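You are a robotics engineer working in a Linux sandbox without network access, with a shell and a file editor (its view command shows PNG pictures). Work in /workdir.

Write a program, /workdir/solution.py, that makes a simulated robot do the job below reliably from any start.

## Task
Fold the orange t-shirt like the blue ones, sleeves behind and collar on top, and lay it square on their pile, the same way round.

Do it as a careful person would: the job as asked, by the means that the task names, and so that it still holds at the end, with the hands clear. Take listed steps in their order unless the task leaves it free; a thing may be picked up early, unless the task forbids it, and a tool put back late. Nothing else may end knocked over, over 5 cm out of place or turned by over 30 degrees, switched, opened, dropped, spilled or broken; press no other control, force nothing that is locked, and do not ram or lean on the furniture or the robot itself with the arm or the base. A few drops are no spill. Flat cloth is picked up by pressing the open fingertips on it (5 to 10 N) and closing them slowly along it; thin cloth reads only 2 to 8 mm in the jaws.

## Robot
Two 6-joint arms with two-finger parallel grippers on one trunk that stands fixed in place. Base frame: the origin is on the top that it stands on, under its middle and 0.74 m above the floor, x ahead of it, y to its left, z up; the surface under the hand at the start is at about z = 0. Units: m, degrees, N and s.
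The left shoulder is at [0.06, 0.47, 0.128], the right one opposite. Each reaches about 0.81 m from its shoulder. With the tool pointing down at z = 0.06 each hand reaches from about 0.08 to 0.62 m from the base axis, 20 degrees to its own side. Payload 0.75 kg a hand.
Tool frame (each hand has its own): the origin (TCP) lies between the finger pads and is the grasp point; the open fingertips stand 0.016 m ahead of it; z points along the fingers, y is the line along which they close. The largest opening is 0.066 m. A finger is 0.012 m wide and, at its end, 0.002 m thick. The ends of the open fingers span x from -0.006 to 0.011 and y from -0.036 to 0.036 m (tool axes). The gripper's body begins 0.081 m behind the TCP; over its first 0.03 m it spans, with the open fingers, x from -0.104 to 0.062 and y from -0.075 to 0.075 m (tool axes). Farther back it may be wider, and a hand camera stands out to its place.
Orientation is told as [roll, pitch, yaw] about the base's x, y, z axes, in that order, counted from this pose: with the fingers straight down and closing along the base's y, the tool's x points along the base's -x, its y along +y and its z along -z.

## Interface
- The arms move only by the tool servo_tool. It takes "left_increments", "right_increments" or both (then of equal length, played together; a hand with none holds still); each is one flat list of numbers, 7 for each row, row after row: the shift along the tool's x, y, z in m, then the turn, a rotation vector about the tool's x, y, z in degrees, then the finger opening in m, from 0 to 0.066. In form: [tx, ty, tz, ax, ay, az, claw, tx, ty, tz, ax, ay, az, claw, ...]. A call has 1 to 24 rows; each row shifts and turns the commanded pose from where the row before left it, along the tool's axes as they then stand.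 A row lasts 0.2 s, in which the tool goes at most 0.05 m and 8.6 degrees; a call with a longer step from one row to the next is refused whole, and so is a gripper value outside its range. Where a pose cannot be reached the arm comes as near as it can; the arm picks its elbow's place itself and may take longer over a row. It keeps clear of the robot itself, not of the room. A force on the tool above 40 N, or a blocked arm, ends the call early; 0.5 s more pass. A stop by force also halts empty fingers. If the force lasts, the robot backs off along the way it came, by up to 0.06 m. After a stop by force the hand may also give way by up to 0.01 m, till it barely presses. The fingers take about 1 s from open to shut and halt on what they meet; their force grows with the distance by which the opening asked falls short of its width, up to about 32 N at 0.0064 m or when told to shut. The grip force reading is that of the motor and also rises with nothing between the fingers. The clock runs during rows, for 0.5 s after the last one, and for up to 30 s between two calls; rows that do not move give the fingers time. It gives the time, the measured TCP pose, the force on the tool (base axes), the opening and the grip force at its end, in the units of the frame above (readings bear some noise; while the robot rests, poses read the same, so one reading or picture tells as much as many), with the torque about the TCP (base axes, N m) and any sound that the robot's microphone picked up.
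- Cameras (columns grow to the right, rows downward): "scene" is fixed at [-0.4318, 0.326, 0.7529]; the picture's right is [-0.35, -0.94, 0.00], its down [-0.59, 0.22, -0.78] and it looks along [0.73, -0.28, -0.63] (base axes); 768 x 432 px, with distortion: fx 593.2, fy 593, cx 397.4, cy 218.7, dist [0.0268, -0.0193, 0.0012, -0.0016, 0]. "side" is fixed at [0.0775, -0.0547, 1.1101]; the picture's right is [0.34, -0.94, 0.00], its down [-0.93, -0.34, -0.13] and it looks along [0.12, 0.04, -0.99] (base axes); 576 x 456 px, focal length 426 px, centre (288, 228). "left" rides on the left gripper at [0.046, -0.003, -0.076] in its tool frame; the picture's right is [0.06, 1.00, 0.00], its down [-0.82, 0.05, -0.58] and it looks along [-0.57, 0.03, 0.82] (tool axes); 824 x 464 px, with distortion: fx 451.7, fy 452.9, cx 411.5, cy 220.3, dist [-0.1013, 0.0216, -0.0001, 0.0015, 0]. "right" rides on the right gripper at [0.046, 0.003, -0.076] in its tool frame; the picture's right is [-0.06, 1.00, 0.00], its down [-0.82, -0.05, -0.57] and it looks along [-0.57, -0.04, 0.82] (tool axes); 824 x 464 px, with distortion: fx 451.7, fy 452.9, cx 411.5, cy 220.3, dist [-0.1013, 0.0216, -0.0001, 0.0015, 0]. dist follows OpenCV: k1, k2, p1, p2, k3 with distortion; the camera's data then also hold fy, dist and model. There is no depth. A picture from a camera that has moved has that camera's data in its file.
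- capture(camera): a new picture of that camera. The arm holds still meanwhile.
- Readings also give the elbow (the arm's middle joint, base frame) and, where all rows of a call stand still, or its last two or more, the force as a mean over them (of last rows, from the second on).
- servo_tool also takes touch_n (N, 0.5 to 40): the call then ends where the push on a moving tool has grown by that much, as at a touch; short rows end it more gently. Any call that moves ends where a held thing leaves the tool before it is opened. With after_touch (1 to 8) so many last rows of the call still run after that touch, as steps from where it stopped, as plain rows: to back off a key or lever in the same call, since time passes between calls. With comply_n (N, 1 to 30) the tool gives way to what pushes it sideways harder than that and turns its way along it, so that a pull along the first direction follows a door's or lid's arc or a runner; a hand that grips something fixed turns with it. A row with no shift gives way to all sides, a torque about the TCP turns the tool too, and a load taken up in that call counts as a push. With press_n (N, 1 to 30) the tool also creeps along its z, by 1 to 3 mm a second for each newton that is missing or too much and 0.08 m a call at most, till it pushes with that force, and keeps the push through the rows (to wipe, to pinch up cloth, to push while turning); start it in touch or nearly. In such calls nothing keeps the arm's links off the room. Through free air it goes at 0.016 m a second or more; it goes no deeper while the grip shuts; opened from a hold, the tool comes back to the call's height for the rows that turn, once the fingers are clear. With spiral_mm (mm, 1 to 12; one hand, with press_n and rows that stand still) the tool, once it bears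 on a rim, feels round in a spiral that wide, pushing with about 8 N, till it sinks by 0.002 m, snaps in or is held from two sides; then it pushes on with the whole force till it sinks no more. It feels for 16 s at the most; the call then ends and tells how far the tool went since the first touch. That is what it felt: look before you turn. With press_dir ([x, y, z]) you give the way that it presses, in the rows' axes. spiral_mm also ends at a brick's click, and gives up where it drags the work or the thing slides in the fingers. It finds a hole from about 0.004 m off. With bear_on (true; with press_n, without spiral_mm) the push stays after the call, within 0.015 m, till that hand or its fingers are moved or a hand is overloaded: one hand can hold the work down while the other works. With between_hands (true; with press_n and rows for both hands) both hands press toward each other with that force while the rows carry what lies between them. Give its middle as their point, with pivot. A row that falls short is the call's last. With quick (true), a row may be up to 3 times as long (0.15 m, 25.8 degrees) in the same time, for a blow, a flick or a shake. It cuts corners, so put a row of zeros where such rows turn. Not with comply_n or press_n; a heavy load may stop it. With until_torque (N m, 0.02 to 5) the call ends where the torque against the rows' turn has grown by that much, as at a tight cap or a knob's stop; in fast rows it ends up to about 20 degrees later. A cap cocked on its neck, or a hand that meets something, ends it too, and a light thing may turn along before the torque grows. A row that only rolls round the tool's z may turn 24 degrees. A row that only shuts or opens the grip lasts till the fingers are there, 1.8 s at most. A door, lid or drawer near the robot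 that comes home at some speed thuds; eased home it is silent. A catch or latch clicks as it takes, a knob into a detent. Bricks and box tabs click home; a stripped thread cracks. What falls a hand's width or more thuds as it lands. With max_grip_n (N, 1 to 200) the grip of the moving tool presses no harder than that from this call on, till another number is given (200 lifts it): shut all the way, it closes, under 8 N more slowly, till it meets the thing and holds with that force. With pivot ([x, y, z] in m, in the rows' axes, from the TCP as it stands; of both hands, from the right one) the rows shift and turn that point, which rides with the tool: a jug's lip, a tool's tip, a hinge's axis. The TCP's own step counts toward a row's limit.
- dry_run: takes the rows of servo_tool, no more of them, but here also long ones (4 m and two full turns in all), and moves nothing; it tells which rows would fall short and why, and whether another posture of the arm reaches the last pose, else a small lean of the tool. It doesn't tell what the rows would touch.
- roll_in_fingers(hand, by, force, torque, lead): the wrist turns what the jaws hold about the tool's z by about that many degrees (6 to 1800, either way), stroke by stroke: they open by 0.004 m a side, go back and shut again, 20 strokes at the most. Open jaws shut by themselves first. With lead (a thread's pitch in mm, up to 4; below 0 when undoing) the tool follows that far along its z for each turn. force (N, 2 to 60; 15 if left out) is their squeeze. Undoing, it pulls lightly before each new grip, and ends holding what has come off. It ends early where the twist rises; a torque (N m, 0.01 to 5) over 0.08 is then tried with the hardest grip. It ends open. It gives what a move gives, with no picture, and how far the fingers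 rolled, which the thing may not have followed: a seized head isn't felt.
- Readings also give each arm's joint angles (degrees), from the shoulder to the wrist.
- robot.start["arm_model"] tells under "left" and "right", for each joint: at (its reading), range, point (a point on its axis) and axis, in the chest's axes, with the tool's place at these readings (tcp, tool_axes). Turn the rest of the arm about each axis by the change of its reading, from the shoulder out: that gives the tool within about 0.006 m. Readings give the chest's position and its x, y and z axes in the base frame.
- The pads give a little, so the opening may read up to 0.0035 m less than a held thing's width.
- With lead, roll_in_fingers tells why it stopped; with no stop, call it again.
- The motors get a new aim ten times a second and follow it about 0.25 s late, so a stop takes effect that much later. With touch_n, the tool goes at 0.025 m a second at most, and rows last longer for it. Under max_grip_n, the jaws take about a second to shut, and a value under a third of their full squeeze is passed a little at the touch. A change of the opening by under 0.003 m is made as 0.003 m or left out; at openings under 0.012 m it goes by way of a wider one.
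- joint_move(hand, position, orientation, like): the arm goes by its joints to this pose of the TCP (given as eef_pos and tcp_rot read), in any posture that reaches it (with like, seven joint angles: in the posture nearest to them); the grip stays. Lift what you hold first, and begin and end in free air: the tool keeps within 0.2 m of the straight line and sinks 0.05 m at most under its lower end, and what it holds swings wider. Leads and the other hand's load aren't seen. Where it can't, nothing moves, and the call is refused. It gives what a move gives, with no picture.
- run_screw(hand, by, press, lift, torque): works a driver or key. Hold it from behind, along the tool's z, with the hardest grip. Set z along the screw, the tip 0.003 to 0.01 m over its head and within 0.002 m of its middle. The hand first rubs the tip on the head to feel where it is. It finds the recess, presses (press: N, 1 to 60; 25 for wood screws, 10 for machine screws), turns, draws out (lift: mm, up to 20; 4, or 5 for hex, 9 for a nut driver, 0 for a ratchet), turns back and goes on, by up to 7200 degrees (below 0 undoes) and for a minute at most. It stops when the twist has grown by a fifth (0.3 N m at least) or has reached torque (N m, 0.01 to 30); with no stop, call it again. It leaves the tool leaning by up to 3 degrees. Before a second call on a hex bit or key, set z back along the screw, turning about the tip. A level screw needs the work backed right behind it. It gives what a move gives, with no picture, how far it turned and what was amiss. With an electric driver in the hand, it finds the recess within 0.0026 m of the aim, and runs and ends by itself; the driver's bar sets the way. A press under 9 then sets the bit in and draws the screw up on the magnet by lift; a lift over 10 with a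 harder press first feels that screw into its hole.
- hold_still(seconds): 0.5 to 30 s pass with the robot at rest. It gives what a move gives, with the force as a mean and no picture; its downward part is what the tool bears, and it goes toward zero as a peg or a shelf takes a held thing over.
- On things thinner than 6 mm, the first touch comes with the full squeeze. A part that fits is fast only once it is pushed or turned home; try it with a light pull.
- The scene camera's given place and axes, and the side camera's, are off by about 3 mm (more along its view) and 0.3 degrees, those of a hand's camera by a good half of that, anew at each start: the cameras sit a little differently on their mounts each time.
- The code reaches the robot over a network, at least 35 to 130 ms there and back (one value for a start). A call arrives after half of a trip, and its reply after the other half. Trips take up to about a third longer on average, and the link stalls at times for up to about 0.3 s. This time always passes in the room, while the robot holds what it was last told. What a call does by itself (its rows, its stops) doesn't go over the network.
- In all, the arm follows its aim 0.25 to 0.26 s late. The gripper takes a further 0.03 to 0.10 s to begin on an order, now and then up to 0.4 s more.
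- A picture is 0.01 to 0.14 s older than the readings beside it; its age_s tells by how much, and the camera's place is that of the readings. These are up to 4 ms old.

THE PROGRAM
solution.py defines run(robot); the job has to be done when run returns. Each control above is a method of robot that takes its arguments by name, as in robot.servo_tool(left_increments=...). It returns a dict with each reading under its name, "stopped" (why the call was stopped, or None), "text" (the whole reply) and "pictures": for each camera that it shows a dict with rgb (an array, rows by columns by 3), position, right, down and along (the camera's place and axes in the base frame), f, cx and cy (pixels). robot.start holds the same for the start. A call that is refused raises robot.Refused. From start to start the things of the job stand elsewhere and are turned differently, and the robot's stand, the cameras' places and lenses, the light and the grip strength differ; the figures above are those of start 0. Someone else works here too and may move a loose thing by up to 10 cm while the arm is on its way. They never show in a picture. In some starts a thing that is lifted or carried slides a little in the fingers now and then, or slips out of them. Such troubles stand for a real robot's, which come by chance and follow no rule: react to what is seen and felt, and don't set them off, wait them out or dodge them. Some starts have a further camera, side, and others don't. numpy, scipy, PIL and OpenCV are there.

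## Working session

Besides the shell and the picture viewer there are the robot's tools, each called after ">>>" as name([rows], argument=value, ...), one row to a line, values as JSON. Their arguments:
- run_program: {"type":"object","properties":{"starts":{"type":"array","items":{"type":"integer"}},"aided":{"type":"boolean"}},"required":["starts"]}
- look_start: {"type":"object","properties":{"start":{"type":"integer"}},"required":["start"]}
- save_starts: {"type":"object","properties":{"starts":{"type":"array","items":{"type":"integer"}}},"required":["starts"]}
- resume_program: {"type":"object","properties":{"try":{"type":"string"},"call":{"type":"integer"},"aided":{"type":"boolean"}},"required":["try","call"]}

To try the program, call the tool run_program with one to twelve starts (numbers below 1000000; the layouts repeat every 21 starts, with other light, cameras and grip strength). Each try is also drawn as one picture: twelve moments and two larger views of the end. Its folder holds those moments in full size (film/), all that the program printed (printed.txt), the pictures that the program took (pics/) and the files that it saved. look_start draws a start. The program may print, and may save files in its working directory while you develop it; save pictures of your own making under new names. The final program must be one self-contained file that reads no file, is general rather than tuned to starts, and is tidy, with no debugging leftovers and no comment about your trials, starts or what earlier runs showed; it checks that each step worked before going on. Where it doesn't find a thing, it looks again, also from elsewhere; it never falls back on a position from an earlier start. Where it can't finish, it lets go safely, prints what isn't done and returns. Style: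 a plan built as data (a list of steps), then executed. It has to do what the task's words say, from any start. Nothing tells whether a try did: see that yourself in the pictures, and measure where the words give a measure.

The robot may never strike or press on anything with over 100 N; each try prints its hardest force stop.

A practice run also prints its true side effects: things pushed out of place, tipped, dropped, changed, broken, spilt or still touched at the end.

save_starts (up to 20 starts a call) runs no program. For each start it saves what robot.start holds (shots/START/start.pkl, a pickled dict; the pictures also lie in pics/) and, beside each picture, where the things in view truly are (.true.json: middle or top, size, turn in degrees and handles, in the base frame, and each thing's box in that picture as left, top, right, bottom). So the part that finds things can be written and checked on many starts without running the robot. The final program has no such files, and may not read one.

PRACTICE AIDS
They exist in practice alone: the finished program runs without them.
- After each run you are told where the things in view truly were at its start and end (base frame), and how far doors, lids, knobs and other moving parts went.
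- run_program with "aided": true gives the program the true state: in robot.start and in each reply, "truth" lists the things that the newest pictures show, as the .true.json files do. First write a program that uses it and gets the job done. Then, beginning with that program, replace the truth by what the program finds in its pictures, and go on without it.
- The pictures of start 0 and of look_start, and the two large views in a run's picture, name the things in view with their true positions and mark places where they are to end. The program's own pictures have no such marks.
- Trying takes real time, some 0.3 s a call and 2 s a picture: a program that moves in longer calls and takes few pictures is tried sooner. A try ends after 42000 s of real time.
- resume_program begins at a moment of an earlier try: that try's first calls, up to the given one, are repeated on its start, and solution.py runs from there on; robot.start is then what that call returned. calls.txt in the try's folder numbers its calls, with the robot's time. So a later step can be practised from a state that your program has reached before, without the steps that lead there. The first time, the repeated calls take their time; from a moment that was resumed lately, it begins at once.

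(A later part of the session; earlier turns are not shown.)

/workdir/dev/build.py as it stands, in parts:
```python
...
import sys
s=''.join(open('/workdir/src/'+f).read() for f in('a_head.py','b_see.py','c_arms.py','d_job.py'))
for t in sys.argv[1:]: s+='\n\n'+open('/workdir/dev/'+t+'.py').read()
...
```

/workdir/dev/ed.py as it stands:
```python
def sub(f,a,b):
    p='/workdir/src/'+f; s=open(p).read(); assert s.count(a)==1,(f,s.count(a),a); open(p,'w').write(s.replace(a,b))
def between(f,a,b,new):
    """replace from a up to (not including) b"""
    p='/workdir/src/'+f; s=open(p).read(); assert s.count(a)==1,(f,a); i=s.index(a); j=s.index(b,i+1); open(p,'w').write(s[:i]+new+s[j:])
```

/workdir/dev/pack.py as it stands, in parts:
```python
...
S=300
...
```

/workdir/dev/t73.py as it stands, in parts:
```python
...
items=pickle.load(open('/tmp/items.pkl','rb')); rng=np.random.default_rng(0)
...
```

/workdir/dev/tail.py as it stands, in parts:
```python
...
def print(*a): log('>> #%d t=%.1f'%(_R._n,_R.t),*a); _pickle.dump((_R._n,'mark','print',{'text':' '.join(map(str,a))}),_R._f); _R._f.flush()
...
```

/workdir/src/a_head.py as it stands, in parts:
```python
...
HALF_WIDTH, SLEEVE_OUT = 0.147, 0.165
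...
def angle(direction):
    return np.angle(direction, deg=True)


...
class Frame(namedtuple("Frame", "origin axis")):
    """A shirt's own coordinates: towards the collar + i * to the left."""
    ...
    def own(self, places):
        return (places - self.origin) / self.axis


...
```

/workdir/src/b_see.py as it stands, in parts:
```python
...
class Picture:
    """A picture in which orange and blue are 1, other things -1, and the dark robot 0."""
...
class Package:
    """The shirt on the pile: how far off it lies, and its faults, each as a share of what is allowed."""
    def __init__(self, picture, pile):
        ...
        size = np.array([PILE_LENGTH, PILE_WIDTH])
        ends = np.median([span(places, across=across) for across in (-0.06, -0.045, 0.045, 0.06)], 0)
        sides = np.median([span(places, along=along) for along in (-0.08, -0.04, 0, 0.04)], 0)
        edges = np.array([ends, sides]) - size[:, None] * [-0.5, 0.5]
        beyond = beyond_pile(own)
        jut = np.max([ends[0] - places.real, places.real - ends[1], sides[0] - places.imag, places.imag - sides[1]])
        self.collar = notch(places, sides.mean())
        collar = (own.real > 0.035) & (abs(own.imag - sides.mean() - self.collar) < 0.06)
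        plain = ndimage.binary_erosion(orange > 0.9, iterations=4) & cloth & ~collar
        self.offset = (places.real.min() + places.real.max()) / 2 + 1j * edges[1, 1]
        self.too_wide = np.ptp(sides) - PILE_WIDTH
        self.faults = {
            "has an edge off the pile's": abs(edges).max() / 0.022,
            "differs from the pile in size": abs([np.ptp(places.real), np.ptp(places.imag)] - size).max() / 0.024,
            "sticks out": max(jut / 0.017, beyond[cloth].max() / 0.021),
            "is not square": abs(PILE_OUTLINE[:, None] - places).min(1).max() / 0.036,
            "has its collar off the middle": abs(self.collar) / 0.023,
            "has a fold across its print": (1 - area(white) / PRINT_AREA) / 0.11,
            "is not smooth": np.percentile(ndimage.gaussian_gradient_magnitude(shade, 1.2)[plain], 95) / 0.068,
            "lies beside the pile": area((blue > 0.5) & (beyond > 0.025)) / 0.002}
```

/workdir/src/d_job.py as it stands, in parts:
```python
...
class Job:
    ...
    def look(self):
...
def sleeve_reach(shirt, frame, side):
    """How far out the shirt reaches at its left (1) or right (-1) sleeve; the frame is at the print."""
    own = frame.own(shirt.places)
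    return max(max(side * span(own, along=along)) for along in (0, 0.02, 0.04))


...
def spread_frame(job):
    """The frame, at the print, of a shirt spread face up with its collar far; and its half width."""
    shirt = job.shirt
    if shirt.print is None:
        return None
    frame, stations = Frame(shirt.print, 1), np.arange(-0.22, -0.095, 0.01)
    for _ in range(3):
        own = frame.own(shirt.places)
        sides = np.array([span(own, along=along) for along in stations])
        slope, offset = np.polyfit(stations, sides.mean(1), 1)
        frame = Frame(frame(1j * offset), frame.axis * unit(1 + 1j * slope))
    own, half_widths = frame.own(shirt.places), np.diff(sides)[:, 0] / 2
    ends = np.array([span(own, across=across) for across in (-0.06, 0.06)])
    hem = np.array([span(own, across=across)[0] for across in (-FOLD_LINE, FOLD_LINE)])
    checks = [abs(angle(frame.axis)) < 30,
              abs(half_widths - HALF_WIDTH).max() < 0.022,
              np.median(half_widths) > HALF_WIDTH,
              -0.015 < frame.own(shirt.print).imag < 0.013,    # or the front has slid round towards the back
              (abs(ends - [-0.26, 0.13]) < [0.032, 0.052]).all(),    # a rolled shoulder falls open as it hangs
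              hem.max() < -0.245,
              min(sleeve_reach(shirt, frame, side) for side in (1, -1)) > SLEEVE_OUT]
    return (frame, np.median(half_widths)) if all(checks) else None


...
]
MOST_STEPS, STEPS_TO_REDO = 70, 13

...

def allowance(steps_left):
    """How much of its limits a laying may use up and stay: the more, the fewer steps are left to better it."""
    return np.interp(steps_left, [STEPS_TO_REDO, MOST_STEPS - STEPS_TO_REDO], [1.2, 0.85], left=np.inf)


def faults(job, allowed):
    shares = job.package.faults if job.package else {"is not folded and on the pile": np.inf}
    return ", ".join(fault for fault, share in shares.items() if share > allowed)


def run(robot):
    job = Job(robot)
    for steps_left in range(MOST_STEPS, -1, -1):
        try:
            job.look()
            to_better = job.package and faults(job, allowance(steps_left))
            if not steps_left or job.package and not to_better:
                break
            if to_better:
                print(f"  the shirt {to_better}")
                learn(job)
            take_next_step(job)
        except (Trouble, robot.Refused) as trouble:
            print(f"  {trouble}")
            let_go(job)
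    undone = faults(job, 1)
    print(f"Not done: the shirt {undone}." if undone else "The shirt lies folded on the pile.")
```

```bash
cd /workdir/dev; cat > e60.py <<'EOF'
from ed import *
sub('b_see.py','''        plain = ndimage.binary_erosion(orange > 0.9, iterations=4) & cloth & ~collar
''','''        plain = ndimage.binary_erosion(orange > 0.9, iterations=5) & cloth & ~collar
        creases = ndimage.gaussian_gradient_magnitude(ndimage.median_filter(shade, 5), 1.2)
''')
sub('b_see.py','''np.percentile(ndimage.gaussian_gradient_magnitude(shade, 1.2)[plain], 95) / 0.068,''','''np.percentile(creases[plain], 95) / 0.064,''')
sub('d_job.py','''    checks = [abs(angle(frame.axis)) < 30,
              abs(half_widths - HALF_WIDTH).max() < 0.022,
              np.median(half_widths) > HALF_WIDTH,
              -0.015 < frame.own(shirt.print).imag < 0.013,    # or the front has slid round towards the back
              (abs(ends - [-0.26, 0.13]) < [0.032, 0.052]).all(),    # a rolled shoulder falls open as it hangs
              hem.max() < -0.245,
              min(sleeve_reach(shirt, frame, side) for side in (1, -1)) > SLEEVE_OUT]
''','''    slack = 0.005 * max(sum(step.act is spread for step in job.taken) - 2, 0)
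    checks = [abs(angle(frame.axis)) < 30,
              abs(half_widths - HALF_WIDTH).max() < 0.022,
              np.median(half_widths) > HALF_WIDTH - slack / 2,
              abs(frame.own(shirt.print).imag) < 0.016 + slack,    # or the front has slid round towards the back
              (abs(ends - [-0.26, 0.13]) < [0.032, 0.052]).all(),    # a rolled shoulder falls open as it hangs
              hem.max() < -0.245 + slack,
              min(sleeve_reach(shirt, frame, side) for side in (1, -1)) > SLEEVE_OUT - slack]
''')
sub('d_job.py','MOST_STEPS, STEPS_TO_REDO = 70, 13','MOST_STEPS = 95')
between('d_job.py','def allowance(steps_left):','def faults(job','''def allowance(steps):
    """How much of its limits a laying may use up and stay: the more, the fewer steps are left to better it."""
    return np.interp(steps, [13, 35, 60, 68], [0.85, 1, 1.05, 1.2], right=np.inf)


''')
sub('d_job.py','''    for steps_left in range(MOST_STEPS, -1, -1):
        try:
            job.look()
            to_better = job.package and faults(job, allowance(steps_left))
            if not steps_left or job.package and not to_better:
''','''    for steps in range(MOST_STEPS + 1):
        try:
            job.look()
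            to_better = job.package and faults(job, allowance(steps))
            if steps == MOST_STEPS or job.package and not to_better:
''')
EOF
python3 e60.py; cd ..; cat dev/ub.py; cat dev/tail.py; cat dev/build.py; sed -n 1,195p src/b_see.py
```

```text
def _bench(robot):
    job=Job(robot); a=job.arms; a.park()
    Arms.check_hold=lambda *k:None
    def pinch(ch):
        w=a.approach(ch[0],job.pile); a.move({h:v[:1] for h,v in w.items()},quick=True); a.move({h:[opened(v[1],0)] for h,v in w.items()}); _show(a,'at'); return ch[0]
    job.pinch=pinch
    for x,y,t,al in UB:
        job.pile=Frame(x+1j*y,heading(t)); print('pile',x,y,t)
        try: take_back(job,job.pile(np.array([al+.06j,.075-.06j])))
        except Trouble as e: print(e)
        a.park()
UB=[(.259,-.218,-17,.075),(.259,-.218,-17,.09),(.254,-.226,-25,.085)]
_run=_bench
# ---- development logging
exec(r'''
import pickle as _pickle, time as _time, os as _os
np.set_printoptions(precision=3,suppress=True,linewidth=200); cv2.setNumThreads(1)
_LOG=open('log.txt','w'); _T0=_time.time()
START_NO=int(_os.getcwd().split('start')[-1].split('_')[0]) if 'start' in _os.getcwd() else 0
def log(*a):
    _LOG.write(' '.join(map(str,a))+'\n'); _LOG.flush()
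class Logged:
    STD=('time:','left_','right_','chest','left joints','right joints','stops so far')
    def __init__(s,r): s._r=r; s.start=r.start; s.Refused=r.Refused; s._n=0; s._f=open('log.pkl','wb'); s.truth=None; s.pile=None; s.t=0; s._w('start',{},r.start)
    def _w(s,name,kw,rep):
        d={k:v for k,v in rep.items() if k!='pictures'}
        if rep.get('pictures'): d['pictures']={c:{k:(v if k!='rgb' else cv2.imencode('.jpg',v,[1,95])[1]) for k,v in p.items()} for c,p in rep['pictures'].items()}
        for o in rep.get('truth') or []:
            if 'orange' in o['name']: s.truth=o
            if 'blue' in o['name'] and o['centre'][2]>.02: s.pile=o
        s.t=rep.get('time',s.t)
        _pickle.dump((s._n,name,kw,d),s._f); s._f.flush()
    def mark(s,tag,**kw):
        _pickle.dump((s._n,'mark',tag,dict(kw,truth_now=s.truth,pile_now=s.pile)),s._f); s._f.flush()
        o=s.truth
        log('#%d t=%.1f real=%.0f'%(s._n,s.t,_time.time()-_T0),tag,('top %s open %s'%(o.get('top_z'),o['lies_open'])) if o else '')
    def __getattr__(s,name):
        f=getattr(s._r,name)
        def g(**kw):
            try: rep=f(**kw)
            except s.Refused as e:
                log('  #%d %s REFUSED %s'%(s._n+1,name,e)); raise
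            s._n+=1; s._w(name,kw,rep)
            ex=[l for l in rep['text'].split('\n') if not l.startswith(s.STD) and 'every row is in reach' not in l]
            if ex and name!='capture': log('  !! #%d %s: %s'%(s._n,name,' | '.join(ex)[:330]))
            return rep
        return g
def print(*a): log('>> #%d t=%.1f'%(_R._n,_R.t),*a); _pickle.dump((_R._n,'mark','print',{'text':' '.join(map(str,a))}),_R._f); _R._f.flush()
def _after(cls,name,f):
    old=getattr(cls,name)
    def new(*a,**k):
        r=old(*a,**k); f(r,*a,**k); return r
    setattr(cls,name,new)
def _show(arms,tag,hands=HANDS):
    for h in hands:
        m=arms.measured(h); L=arms.reading
        log('    %s #%d t=%.1f'%(tag,_R._n,L['time']),h,m[:3],np.round(m[3:6]),'err',np.round((m-arms.sent[h])[:3]*1000),'F',L[h+'_wrist_force'],'op',L[h+'_opening'],L[h+'_gripper_force'])
def _looked(r,job):
    _R.mark('look',seen=np.round(job.shirt.seen*100).astype(np.int8),pile=tuple(job.pile),left_at=dict(job.left_at))
    t=_R.pile; e=''
    if t: T=Frame(below(t['centre']),heading(t['yaw']+90)); e='err %s %.1f'%(np.round(T.own(job.pile.origin)*1000),angle(job.pile.axis/T.axis))
    if job.package: log('    FAULTS',job.package.offset and np.round(job.package.offset*1000),' '.join('%s %.2f'%(k.split()[-1][:6],v) for k,v in job.package.faults.items()))
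    log('    pile',np.round(job.pile.origin,3),round(angle(job.pile.axis),1),job.pile_from_above,e)
_after(Job,'look',_looked)
_after(Job,'survey_pile',lambda r,job:log('    surveyed',np.round(job.pile.origin,3),round(angle(job.pile.axis),1),_R.pile and (_R.pile['centre'],_R.pile['yaw']+90)))
_after(Picture,"shift_of",lambda r,*a:log("    shift",np.round(r[0]*1000),"agree %.2f"%r[1]))
_after(Arms,'view',lambda r,arms,place,*a:log('    view',np.round(place,3),a))
_after(Arms,"press",lambda r,arms,grips,force:(_R.mark('grips',grips={h:tuple(g) for h,g in grips.items()}),_show(arms,'press',grips)))
def _gone(r,hold,*a,**k):
    _show(hold.arms,'hold'); _R.capture(camera='scene'); _R.mark('hang')
_after(Hold,'go',_gone)
_check=Arms.check_hold
def _checked(arms,hands):
    if not all(arms.holds(h) for h in hands): _show(arms,'lost',hands)
    _check(arms,hands)
Arms.check_hold=_checked
_run=run
def run(robot):
    global _R
    _R=Logged(robot)
    try: _run(_R)
    except Exception:
        import traceback; log(traceback.format_exc()); raise
''')
"""build.py [tail ...] : solution.py from src, with optional dev tails"""
import sys
s=''.join(open('/workdir/src/'+f).read() for f in('a_head.py','b_see.py','c_arms.py','d_job.py'))
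for t in sys.argv[1:]: s+='\n\n'+open('/workdir/dev/'+t+'.py').read()
open('/workdir/solution.py','w').write(s)
# ---------------------------------------------------------------- pictures

CELL, CORNER, CELLS = 0.002, -0.11 - 0.5j, (345, 560)
GRID = CORNER + CELL * (np.arange(CELLS[0])[:, None] + 1j * np.arange(CELLS[1]))
OUTLINE_STEP = 0.004


def on_grid(layer, places):
    """A layer of the table's grid, read at any places."""
    cell = (np.asarray(places) - CORNER) / CELL
    return ndimage.map_coordinates(layer, [cell.real, cell.imag], order=1, output=float)


def grown(mask, distance):
    if not mask.any():
        return mask
    return ndimage.distance_transform_edt(~mask) <= distance / CELL


def largest(mask):
    labels, count = ndimage.label(mask)
    return labels == 1 + np.argmax(np.bincount(labels.ravel())[1:]) if count else mask


def unseen(layer):
    """The hidden parts of a layer; shadows along an edge are too thin to count."""
    return grown(~grown(abs(layer) > 0.5, 0.01), 0.016)


def filled(layer, other):
    """A layer with its unseen parts taken from another."""
    return np.where(unseen(layer) & (abs(other) > abs(layer)), other, layer)


class Picture:
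    """A picture in which orange and blue are 1, other things -1, and the dark robot 0."""

    def __init__(self, data):
        self.data = data
        self.position = np.array(data["position"], float)
        self.axes = np.array([data["right"], data["down"], data["along"]], float)
        rgb = cv2.GaussianBlur(data["rgb"].astype(np.float32), (0, 0), 0.6)
        light = rgb.sum(-1)
        warmth = (1.5 * rgb[..., 0] - 0.5 * light) / (light + 30)
        grey, coloured = abs(warmth) < 0.06, (warmth > 0.2) | (warmth < -0.12)
        table = max(np.percentile(light[grey], 85) if grey.any() else 0,
                    1.7 * np.median(light[coloured]) if coloured.any() else 0)
        bright = light > 0.52 * table
        if (grey & bright).any():
            warmth -= np.median(warmth[grey & bright])
        orange = (warmth > 0.15) & (light > 0.15 * table)
        blue = (warmth < -0.095) & (light > 0.1 * table)
        self.orange = np.where(orange, 1, -1.0 * (bright | blue)).astype(np.float32)
        self.blue = np.where(blue, 1, -1.0 * bright).astype(np.float32) * ~orange
        self.shade = np.log(data["rgb"][..., 0] + 5.0)

    def read(self, layer, places, z):
        """What a layer shows at places at the height z; 0 outside the picture."""
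        x, y, depth = np.moveaxis((raised(places, z) - self.position) @ self.axes.T, -1, 0)
        x, y = x / np.maximum(depth, 1e-3), y / np.maximum(depth, 1e-3)
        r = x * x + y * y
        k1, k2, p1, p2, k3 = self.data.get("dist", (0,) * 5)
        gain = 1 + k1 * r + k2 * r ** 2 + k3 * r ** 3
        column = (x * gain + 2 * p1 * x * y + p2 * (r + 2 * x * x)) * self.data["f"]
        row = (y * gain + p1 * (r + 2 * y * y) + 2 * p2 * x * y) * self.data.get("fy", self.data["f"])
        pixel = [row + self.data["cy"], column + self.data["cx"]]
        return ndimage.map_coordinates(layer, pixel, order=1) * (r < 2)

    def covers(self, places, z):
        return self.read(self.shade, places, z).all()

    def align(self, reference, z):
        """Turn a hand's camera, whose aim reads some degrees off, to agree with a map of the shirt."""
        seen = self.read(self.orange, GRID, z)
        shirt = largest(seen > 0.5)
        rim = grown(shirt, 0.012) & grown(seen < -0.5, 0.012) & (abs(seen) > 0.5)
        if rim.sum() < 300:
            return
        rays, sign = raised(GRID[rim][::4], z) - self.position, np.sign(seen[rim][::4])

        def misfit(turn, layer):
            turned = Rotation.from_rotvec(turn, degrees=True).apply(rays)
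            hits = below(self.position + turned * (z - self.position[2]) / turned[:, 2:])
            return 0.0005 * np.dot(turn, turn) - np.mean(sign * on_grid(layer, hits))

        coarse, fine = (ndimage.gaussian_filter(reference, blur) for blur in (3, 1.2))
        turns = np.mgrid[-6:7, -6:7, -4:5:4].reshape(3, -1).T
        turn = min(turns, key=lambda turn: misfit(turn, coarse))
        turn = minimize(misfit, turn, (fine,), "Nelder-Mead",
                        options={"initial_simplex": turn + np.eye(4, 3), "xatol": 0.05}).x
        self.axes = Rotation.from_rotvec(turn, degrees=True).apply(self.axes)

    def shift_of(self, layer, reference, place, z, radius=0.05):
        """How far a layer lies from its map around a place, and how well the two then agree."""
        reach, play = round(1.4 * radius / CELL), 15

        def patch(size):
            steps = CELL * np.arange(-size, size + 1)
            return place + steps[:, None] + 1j * steps

        seen = self.read(layer, patch(reach), z) * np.exp(-abs(patch(reach) - place) ** 2 / radius ** 2)
        known = on_grid(reference, patch(reach + play))
        score = cv2.matchTemplate(known.astype(np.float32), seen.astype(np.float32), cv2.TM_CCORR)
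        shifts = place - patch(play)
        best = np.argmax(score - 1.2e5 * abs(shifts) ** 2)
        return shifts.flat[best], score.flat[best] / (abs(seen).sum() + 1)


def area(cells):
    return np.count_nonzero(cells) * CELL ** 2


def cloth_and_print(seen):
    """The cells of a map that belong to the orange shirt, and those of its white print."""
    orange = largest(ndimage.binary_closing(seen > 0))
    cloth = ndimage.binary_fill_holes(orange)
    return cloth, ndimage.binary_opening(cloth & ~orange & (seen < -0.5), iterations=2)


class Shirt:
    """The orange shirt as seen from above."""

    def __init__(self, seen):
        self.seen = seen
        self.mask, white = cloth_and_print(seen)
        if area(self.mask) < 0.008:
            raise Trouble("the orange shirt is not in sight")
        self.places, self.white = GRID[self.mask], GRID[white]
        self.print = self.white.mean() if 0.6 < area(white) / PRINT_AREA < 1.45 else None
        smooth = ndimage.gaussian_filter(self.mask.astype(float), 1) > 0.5
        contours = cv2.findContours(smooth.astype(np.uint8), cv2.RETR_EXTERNAL, cv2.CHAIN_APPROX_NONE)[0]
        columns, rows = max(contours, key=len)[:, 0].T
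        line = ndimage.gaussian_filter1d(GRID[rows, columns], 1.5, mode="wrap")
        if (line.conj() * np.roll(line, -1)).imag.sum() < 0:
            line = line[::-1]
        self.outline = line = spaced(np.r_[line, line[0]], OUTLINE_STEP)
        before, after = np.roll(line, 6), np.roll(line, -6)
        self.sharpness = ((before - line) / unit(after - before)).imag

    def inside(self, place, depth=0.02):
        """The place that far in from a point of the outline."""
        near = self.places[abs(self.places - place) < 0.04]
        return place + depth * unit(near.mean() - place)

    def nearest(self, place):
        return self.outline[np.argmin(abs(self.outline - place))]

    def match(self, shape):
        """For each point of the outline, how far the stretch from there on is from a shape, and its frame."""
        shape = spaced(shape, OUTLINE_STEP)
        count, middle = len(self.outline), shape.mean()
        stretch = self.outline[(np.arange(count)[:, None] + np.arange(len(shape))) % count]
        turn = unit(stretch @ (shape - middle).conj())
        origin = stretch.mean(1) - turn * middle
        misfit = np.sqrt(np.mean(abs(stretch - origin[:, None] - turn[:, None] * shape) ** 2, 1))
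        return misfit, list(map(Frame, origin, turn))

    def best_match(self, shape):
        misfit, frames = self.match(shape)
        return misfit.min(), frames[misfit.argmin()]

    def corner(self, score):
        """The point of the outline with the best score, sharp corners preferred."""
        return self.outline[np.argmax(score + 2.5 * self.sharpness)]

    def extreme(self, frame, direction):
        """The corner that lies farthest in a direction of a frame."""
        return self.corner((frame.own(self.outline) / heading(direction)).real)

    def neck(self, expected):
        """The outline, begun where it is most like the neck's middle near a place, and how far from it it is."""
        half = round(abs(np.diff(NECK)).sum() / 2 / OUTLINE_STEP)
        misfit = np.roll(self.match(NECK)[0], half) + (abs(self.outline - expected) > 0.08)
        return np.roll(self.outline, -np.argmin(misfit)), misfit.min()


def fit_pile(picture, guess, reach, turn):
    """The pile's frame near a guess, and the share of its outline that the picture confirms."""
    own = spaced(PILE_OUTLINE, 0.008)
    outward = -1j * unit(np.roll(own, -1) - np.roll(own, 1))

    def edges(pose, blur):
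        frame = Frame(pose[0] + 1j * pose[1], heading(300 * pose[2]))
        places, normals = frame(own), frame.axis * outward
        facing = ((below(picture.position) - places) / normals).real > 0
        depths = blur * np.array([[-1.5], [-0.9], [-0.3], [0.3], [0.9], [1.5]])
        blue = picture.read(picture.blue, places + depths * normals, np.where(facing, 0.006, PILE_TOP - 0.004))
        return frame, (blue[:3].mean(0) - blue[3:].mean(0)) / 2

    def misfit(pose, blur):
        return -edges(pose, blur)[1].mean()

    steps, turns = np.arange(-reach, reach + 1e-6, 0.015), np.arange(-turn, turn + 1, 10)
    poses = [(guess.origin.real + x, guess.origin.imag + y, (angle(guess.axis) + t) / 300)
             for x in steps for y in steps for t in turns]
```

```bash
cd /workdir; python3 dev/build.py tail; python3 dev/fake2.py 2>&1 | grep -E '>>|Error|Trace' | head -20; python3 dev/build.py tail ub
```

```text
>> #5 t=1.3 draw the shirt out
>> #19 t=20.5 open it by its ends
>> #37 t=37.5 lay it across by a shoulder
>> #55 t=55.9 turn it over
>> #76 t=81.1 open it by hem and sleeve
>> #94 t=99.3 draw the shirt out
>> #108 t=117.7 draw the shirt out
>> #127 t=140.3 draw the shirt out
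>> #146 t=162.9 draw the shirt out
>> #165 t=185.5 draw the shirt out
>> #184 t=208.1 draw the shirt out
>> #203 t=230.7 open it by its ends
>> #203 t=230.7   the place to pinch is out of reach
>> #203 t=230.7 draw the shirt out
>> #222 t=253.3 open it by its ends
>> #222 t=253.3   the place to pinch is out of reach
>> #222 t=253.3 draw the shirt out
>> #241 t=275.9 open it by its ends
>> #241 t=275.9   the place to pinch is out of reach
>> #241 t=275.9 draw the shirt out
```

>>> resume_program(try="083_start8400", call=3)

```text
start 8400: the program ran to its end; ended at 66 s after 42 calls; force stops 0; side effects: none; picture: runs/086_start8400/film.png
truly, at the start (base frame, m): orange t-shirt middle [0.158, 0.187, 0.028], its own corners (two of the hem, then the upper outer ends) [[0.125, 0.147, 0.002], [0.131, 0.208, 0.002], [0.089, 0.219, 0.01], [0.189, 0.125, 0.001]], the middle of its top edge [0.211, 0.22, 0.016], 20% lying open; folded blue t-shirt middle [0.259, -0.218, 0.031], turned -107.0 degrees; folded blue t-shirt middle [0.258, -0.214, 0.01], turned -109.0 degrees
truly, at the end (base frame, m): orange t-shirt middle [0.158, 0.187, 0.028], its own corners (two of the hem, then the upper outer ends) [[0.125, 0.147, 0.002], [0.131, 0.208, 0.002], [0.089, 0.219, 0.01], [0.189, 0.125, 0.001]], the middle of its top edge [0.211, 0.22, 0.016], 20% lying open; shallow washing basket middle [0.48, 0.65, 0.03], turned -90.0 degrees; folded blue t-shirt middle [0.259, -0.218, 0.031], turned -107.0 degrees; folded blue t-shirt middle [0.258, -0.214, 0.01], turned -109.0 degrees
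```

```bash
cd /workdir; cut -c1-220 runs/086_start8400/log.txt | head -60
```

```text
>> #3 t=6.0 pile 0.259 -0.218 -17
    at #7 t=11.0 left [ 0.35  -0.181  0.09 ] [ 44. -19. -18.] err [1. 2. 3.] F [1.1, -3.9, 3.7] op 0.0 23.7
    at #7 t=11.0 right [ 0.312 -0.299  0.092] [24. 18. 35.] err [-1. -2.  5.] F [0.7, 0.4, 4.0] op 0.0 26.0
    hold #8 t=13.9 left [0.312 0.065 0.356] [ 27.  -8. -15.] err [ 2. -7. -4.] F [8.4, -12.7, 9.6] op 0.0 23.6
    hold #8 t=13.9 right [ 0.311 -0.072  0.362] [25. 16. 29.] err [ 1. -0.  2.] F [-7.9, -10.0, -10.6] op 0.0 25.6
#9 t=13.9 real=9 hang 
    hold #10 t=16.1 left [0.206 0.25  0.432] [ 28.  -9. -16.] err [ 1. -2.  2.] F [2.7, -5.7, 9.1] op 0.0 22.9
    hold #10 t=16.1 right [0.207 0.109 0.429] [58.  8. 16.] err [ 2.  0. -1.] F [-4.8, -15.5, -12.7] op 0.0 26.0
#11 t=16.1 real=11 hang 
    hold #12 t=20.1 left [0.454 0.255 0.023] [ 32. -15. -45.] err [-1.  3.  5.] F [2.9, 0.3, 3.7] op 0.0 23.6
    hold #12 t=20.1 right [0.454 0.104 0.009] [36. -1. 42.] err [-1. -4. -9.] F [8.7, 13.7, -0.3] op 0.0 26.1
#13 t=20.1 real=14 hang 
>> #16 t=25.9 pile 0.259 -0.218 -17
    at #20 t=30.9 left [ 0.363 -0.184  0.085] [ 53. -29. -19.] err [ 1.  3. -2.] F [-13.6, 19.0, 0.1] op 0.0 24.1
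    at #20 t=30.9 right [ 0.311 -0.3    0.093] [26. 15. 28.] err [-2. -2.  6.] F [0.6, 1.1, 4.7] op 0.0 25.8
    hold #21 t=34.1 left [0.311 0.068 0.357] [ 27.  -9. -15.] err [ 1. -5. -3.] F [7.8, -12.8, 10.5] op 0.0 24.2
    hold #21 t=34.1 right [ 0.313 -0.075  0.361] [25. 16. 29.] err [ 3. -2.  1.] F [-8.5, -10.8, -10.9] op 0.0 25.7
#22 t=34.1 real=25 hang 
    hold #23 t=36.3 left [0.209 0.251 0.432] [ 28.  -9. -16.] err [ 4. -3.  2.] F [2.5, -4.8, 7.3] op 0.0 24.3
    hold #23 t=36.3 right [0.207 0.108 0.429] [58.  7. 16.] err [ 2.  2. -1.] F [-1.7, -9.3, -6.6] op 0.0 25.8
#24 t=36.3 real=27 hang 
    hold #25 t=40.4 left [0.455 0.256 0.023] [ 32. -15. -46.] err [-0.  2.  5.] F [2.2, -0.2, 3.5] op 0.0 24.0
    hold #25 t=40.4 right [0.453 0.102 0.012] [36. -1. 42.] err [-2. -4. -6.] F [6.7, 12.4, -0.6] op 0.0 26.3
#26 t=40.4 real=30 hang 
>> #29 t=45.9 pile 0.254 -0.226 -25
    at #33 t=50.9 left [ 0.36  -0.205  0.092] [ 57. -20. -12.] err [3. 3. 5.] F [2.2, -3.1, 4.5] op 0.0 25.5
    at #33 t=50.9 right [ 0.294 -0.313  0.092] [27. 13. 24.] err [-3. -1.  5.] F [1.2, 1.9, 4.1] op 0.0 22.7
    hold #34 t=54.2 left [0.311 0.066 0.356] [28. -0. -1.] err [ 1. -7. -4.] F [5.2, -10.3, 6.9] op 0.0 26.1
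    hold #34 t=54.2 right [ 0.313 -0.075  0.36 ] [24. 16. 30.] err [ 3. -2.  0.] F [-7.7, -9.1, -10.8] op 0.0 22.6
#35 t=54.2 real=41 hang 
    hold #36 t=56.4 left [0.207 0.251 0.434] [29. -1. -2.] err [ 2. -3.  4.] F [2.3, -5.5, 8.7] op 0.0 26.2
    hold #36 t=56.4 right [0.208 0.109 0.427] [58.  8. 17.] err [ 3.  3. -3.] F [-4.0, -15.5, -12.5] op 0.0 22.7
#37 t=56.4 real=44 hang 
    hold #38 t=60.4 left [0.454 0.255 0.025] [ 38.  -9. -30.] err [-1.  2.  7.] F [1.9, -0.1, 3.5] op 0.0 25.8
    hold #38 t=60.4 right [0.455 0.102 0.012] [36. -1. 43.] err [-0. -5. -6.] F [7.5, 11.1, 0.1] op 0.0 23.1
#39 t=60.4 real=48 hang 
```

```bash
cd /workdir; python3 dev/build.py; awk 'length>120' solution.py | wc -l; python3 -m pyflakes solution.py 2>&1 | head; python3 -c "import solution; print(solution.allowance(5), solution.allowance(40), solution.allowance(69))"; mkdir -p src_087; cp src/*.py src_087/; cp solution.py src_087/solution_clean.py; diff src_083/solution_clean.py solution.py; df -h /workdir | tail -1
```

```text
0
python3.13: No module named pyflakes
0.85 1.01 inf
141c141
< BACKWARD_LANDING = ((-0.06, 0.1, -30, -20), (0.005, 0.052, -42, -28), (-0.03, 0.018, -35, -25))
---
> BACKWARD_LANDING = ((-0.06, 0.1, 0, -20), (0.005, 0.052, -14, -28), (-0.03, 0.018, -14, -25))
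413c413,414
<         plain = ndimage.binary_erosion(orange > 0.9, iterations=4) & cloth & ~collar
---
>         plain = ndimage.binary_erosion(orange > 0.9, iterations=5) & cloth & ~collar
>         creases = ndimage.gaussian_gradient_magnitude(ndimage.median_filter(shade, 5), 1.2)
423c424
<             "is not smooth": np.percentile(ndimage.gaussian_gradient_magnitude(shade, 1.2)[plain], 95) / 0.068,
---
>             "is not smooth": np.percentile(creases[plain], 95) / 0.064,
1032a1034
>     slack = 0.005 * max(sum(step.act is spread for step in job.taken) - 2, 0)
1035,1036c1037,1038
<               np.median(half_widths) > HALF_WIDTH,
<               -0.015 < frame.own(shirt.print).imag < 0.013,    # or the front has slid round towards the back
---
>               np.median(half_widths) > HALF_WIDTH - slack / 2,
>               abs(frame.own(shirt.print).imag) < 0.016 + slack,    # or the front has slid round towards the back
1038,1039c1040,1041
<               hem.max() < -0.245,
<               min(sleeve_reach(shirt, frame, side) for side in (1, -1)) > SLEEVE_OUT]
---
>               hem.max() < -0.245 + slack,
>               min(sleeve_reach(shirt, frame, side) for side in (1, -1)) > SLEEVE_OUT - slack]
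1245c1247
< MOST_STEPS, STEPS_TO_REDO = 70, 13
---
> MOST_STEPS = 95
1297c1299
< def allowance(steps_left):
---
> def allowance(steps):
1299c1301
<     return np.interp(steps_left, [STEPS_TO_REDO, MOST_STEPS - STEPS_TO_REDO], [1.2, 0.85], left=np.inf)
---
>     return np.interp(steps, [13, 35, 60, 68], [0.85, 1, 1.05, 1.2], right=np.inf)
1309c1311
<     for steps_left in range(MOST_STEPS, -1, -1):
---
>     for steps in range(MOST_STEPS + 1):
1312,1313c1314,1315
<             to_better = job.package and faults(job, allowance(steps_left))
<             if not steps_left or job.package and not to_better:
---
>             to_better = job.package and faults(job, allowance(steps))
>             if steps == MOST_STEPS or job.package and not to_better:
/dev/vda        252G  4.6G   77G   6% /
```

```bash
cd /workdir; cat dev/t67.py; sed -n 1,40p dev/t75.py; ls runs/083_start8403 runs/080_start6312
```

```text
from util import *
import glob
ims=[];labs=[]
for r in sorted(glob.glob('/workdir/runs/%s_start*'%sys.argv[1])):
    im=cv2.imread(r+'/film.png')[620:980,:640]
    m=(im[...,0]>230)&(im[...,2]>230)&(im[...,1]<40); o=(im[...,2].astype(int)-im[...,0]>70)&(im[...,2].astype(int)-im[...,1]>70)
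    n,l,st,c=cv2.connectedComponentsWithStats(cv2.dilate(o.astype(np.uint8),np.ones((15,15)))); k=1+st[1:,4].argmax(); x,y=c[k].astype(int)
    pad=cv2.copyMakeBorder(im,100,100,100,100,0); ims.append(cv2.resize(pad[y+100-70:y+100+80,x+100-90:x+100+90],None,fx=2.6,fy=2.6,interpolation=cv2.INTER_CUBIC)); labs.append(r[-4:])
mont(ims,4,'../view/a.png',1,labs)
from t73 import *
def meas(d,pile):
    p=S.Picture(d); orange,shade=(p.read(l,pile(own),.054) for l in (p.orange,p.shade)); cloth,white=S.cloth_and_print(orange)
    col=((own.real>.035)&(abs(own.imag)<.06)); pl=lambda k:ndimage.binary_erosion(orange>.9,iterations=k)&cloth&~col
    G=ndimage.gaussian_gradient_magnitude
    return [np.percentile(g[m],95) for g,m in ((G(shade,1.2),pl(4)),(G(ndimage.median_filter(shade,5),1.2),pl(4)),(G(ndimage.median_filter(shade,5),1.2),pl(5)),(G(shade,1.8),pl(5)))]
def grain(d):
    f=d['rgb'].astype(np.float32)*.7; f=f+rng.normal(0,2.5,f.shape); return dict(d,rgb=f.clip(0,255).astype(np.uint8))
items=[i for i in items if S.Package(S.Picture(i[1]),S.Frame(*i[2])).offset is not None]
A,B,C=(np.array([meas(f(d),S.Frame(*p)) for l,d,p in items]) for f in (lambda d:d,harsh,grain))
print('plain',np.percentile(A,[10,50,90],axis=0)); print('harsh',np.percentile(B/A,[50,90],axis=0)); print('grain',np.percentile(C/A,[50,90],axis=0))
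k=np.argsort(A[:,2]); ims=[];labs=[]
for i in k[-32:]:
    l,d,p=items[i]; ims.append(top(d,(p[0].real,p[0].imag),S.angle(p[1]),.055,.14)[0]); labs.append('%s %.0f  %.0f'%(l[-5:],A[i,0]*1e3,A[i,2]*1e3))
mont(ims,8,'../view/a.png',.8,labs)
runs/080_start6312:
calls.txt
film.png
log.pkl
log.txt
packs.pkl
printed.txt
solution.py

runs/083_start8403:
calls.txt
film.png
printed.txt
solution.py
```

```bash
cd /workdir/dev; cat t73.py | head -20; cat > t76.py <<'EOF'
from t73 import *
out=[]
for l,d,p in items[::6]:
    P=S.Package(S.Picture(d),S.Frame(*p))
    out.append(round(P.faults.get('is not smooth',9),2))
print(S.__file__, S.MOST_STEPS, out)
EOF
python3 t76.py 2>&1 | tail -3
```

```text
from util import *
sys.path.insert(0,'/workdir'); import solution as S
from scipy import ndimage
from pack import top
items=pickle.load(open('/tmp/items.pkl','rb')); rng=np.random.default_rng(0)
steps=np.arange(-.2,.2,.002); own=steps[:,None]+1j*steps
def meas(d,pile):
    p=S.Picture(d); orange,shade=(p.read(l,pile(own),.054) for l in (p.orange,p.shade)); cloth,white=S.cloth_and_print(orange)
    plain=ndimage.binary_erosion(orange>.9,iterations=4)&cloth&~((own.real>.035)&(abs(own.imag)<.06))
    o=[]
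    for s in (1.2,2):
        w=(orange>.9)*1.; w=ndimage.binary_erosion(w>0,iterations=1)*1.
        sm=ndimage.gaussian_filter(shade*w,s)/(ndimage.gaussian_filter(w,s)+1e-6); g=np.hypot(*np.gradient(sm)) if s>1.5 else ndimage.gaussian_gradient_magnitude(shade,s)
        o+=list(np.percentile(g[plain],[25,95]))
    return o
def harsh(d):
    f=d['rgb'].astype(np.float32)*.75; f=f+1.0*(f-cv2.GaussianBlur(f,(0,0),1.2))+rng.normal(0,1.6,f.shape); return dict(d,rgb=f.clip(0,255).astype(np.uint8))
if __name__=='__main__':
    items=[i for i in items if S.Package(S.Picture(i[1]),S.Frame(*i[2])).offset is not None]
    A=np.array([meas(d,S.Frame(*p)) for l,d,p in items]); B=np.array([meas(harsh(d),S.Frame(*p)) for l,d,p in items])
/workdir/solution.py 95 [np.float64(0.94), np.float64(0.47), np.float64(0.63), np.float64(0.83), np.float64(0.98), np.float64(0.59), np.float64(0.7), np.float64(0.73), np.float64(0.65), np.float64(0.7), np.float64(0.4), np.float64(0.54)]
```

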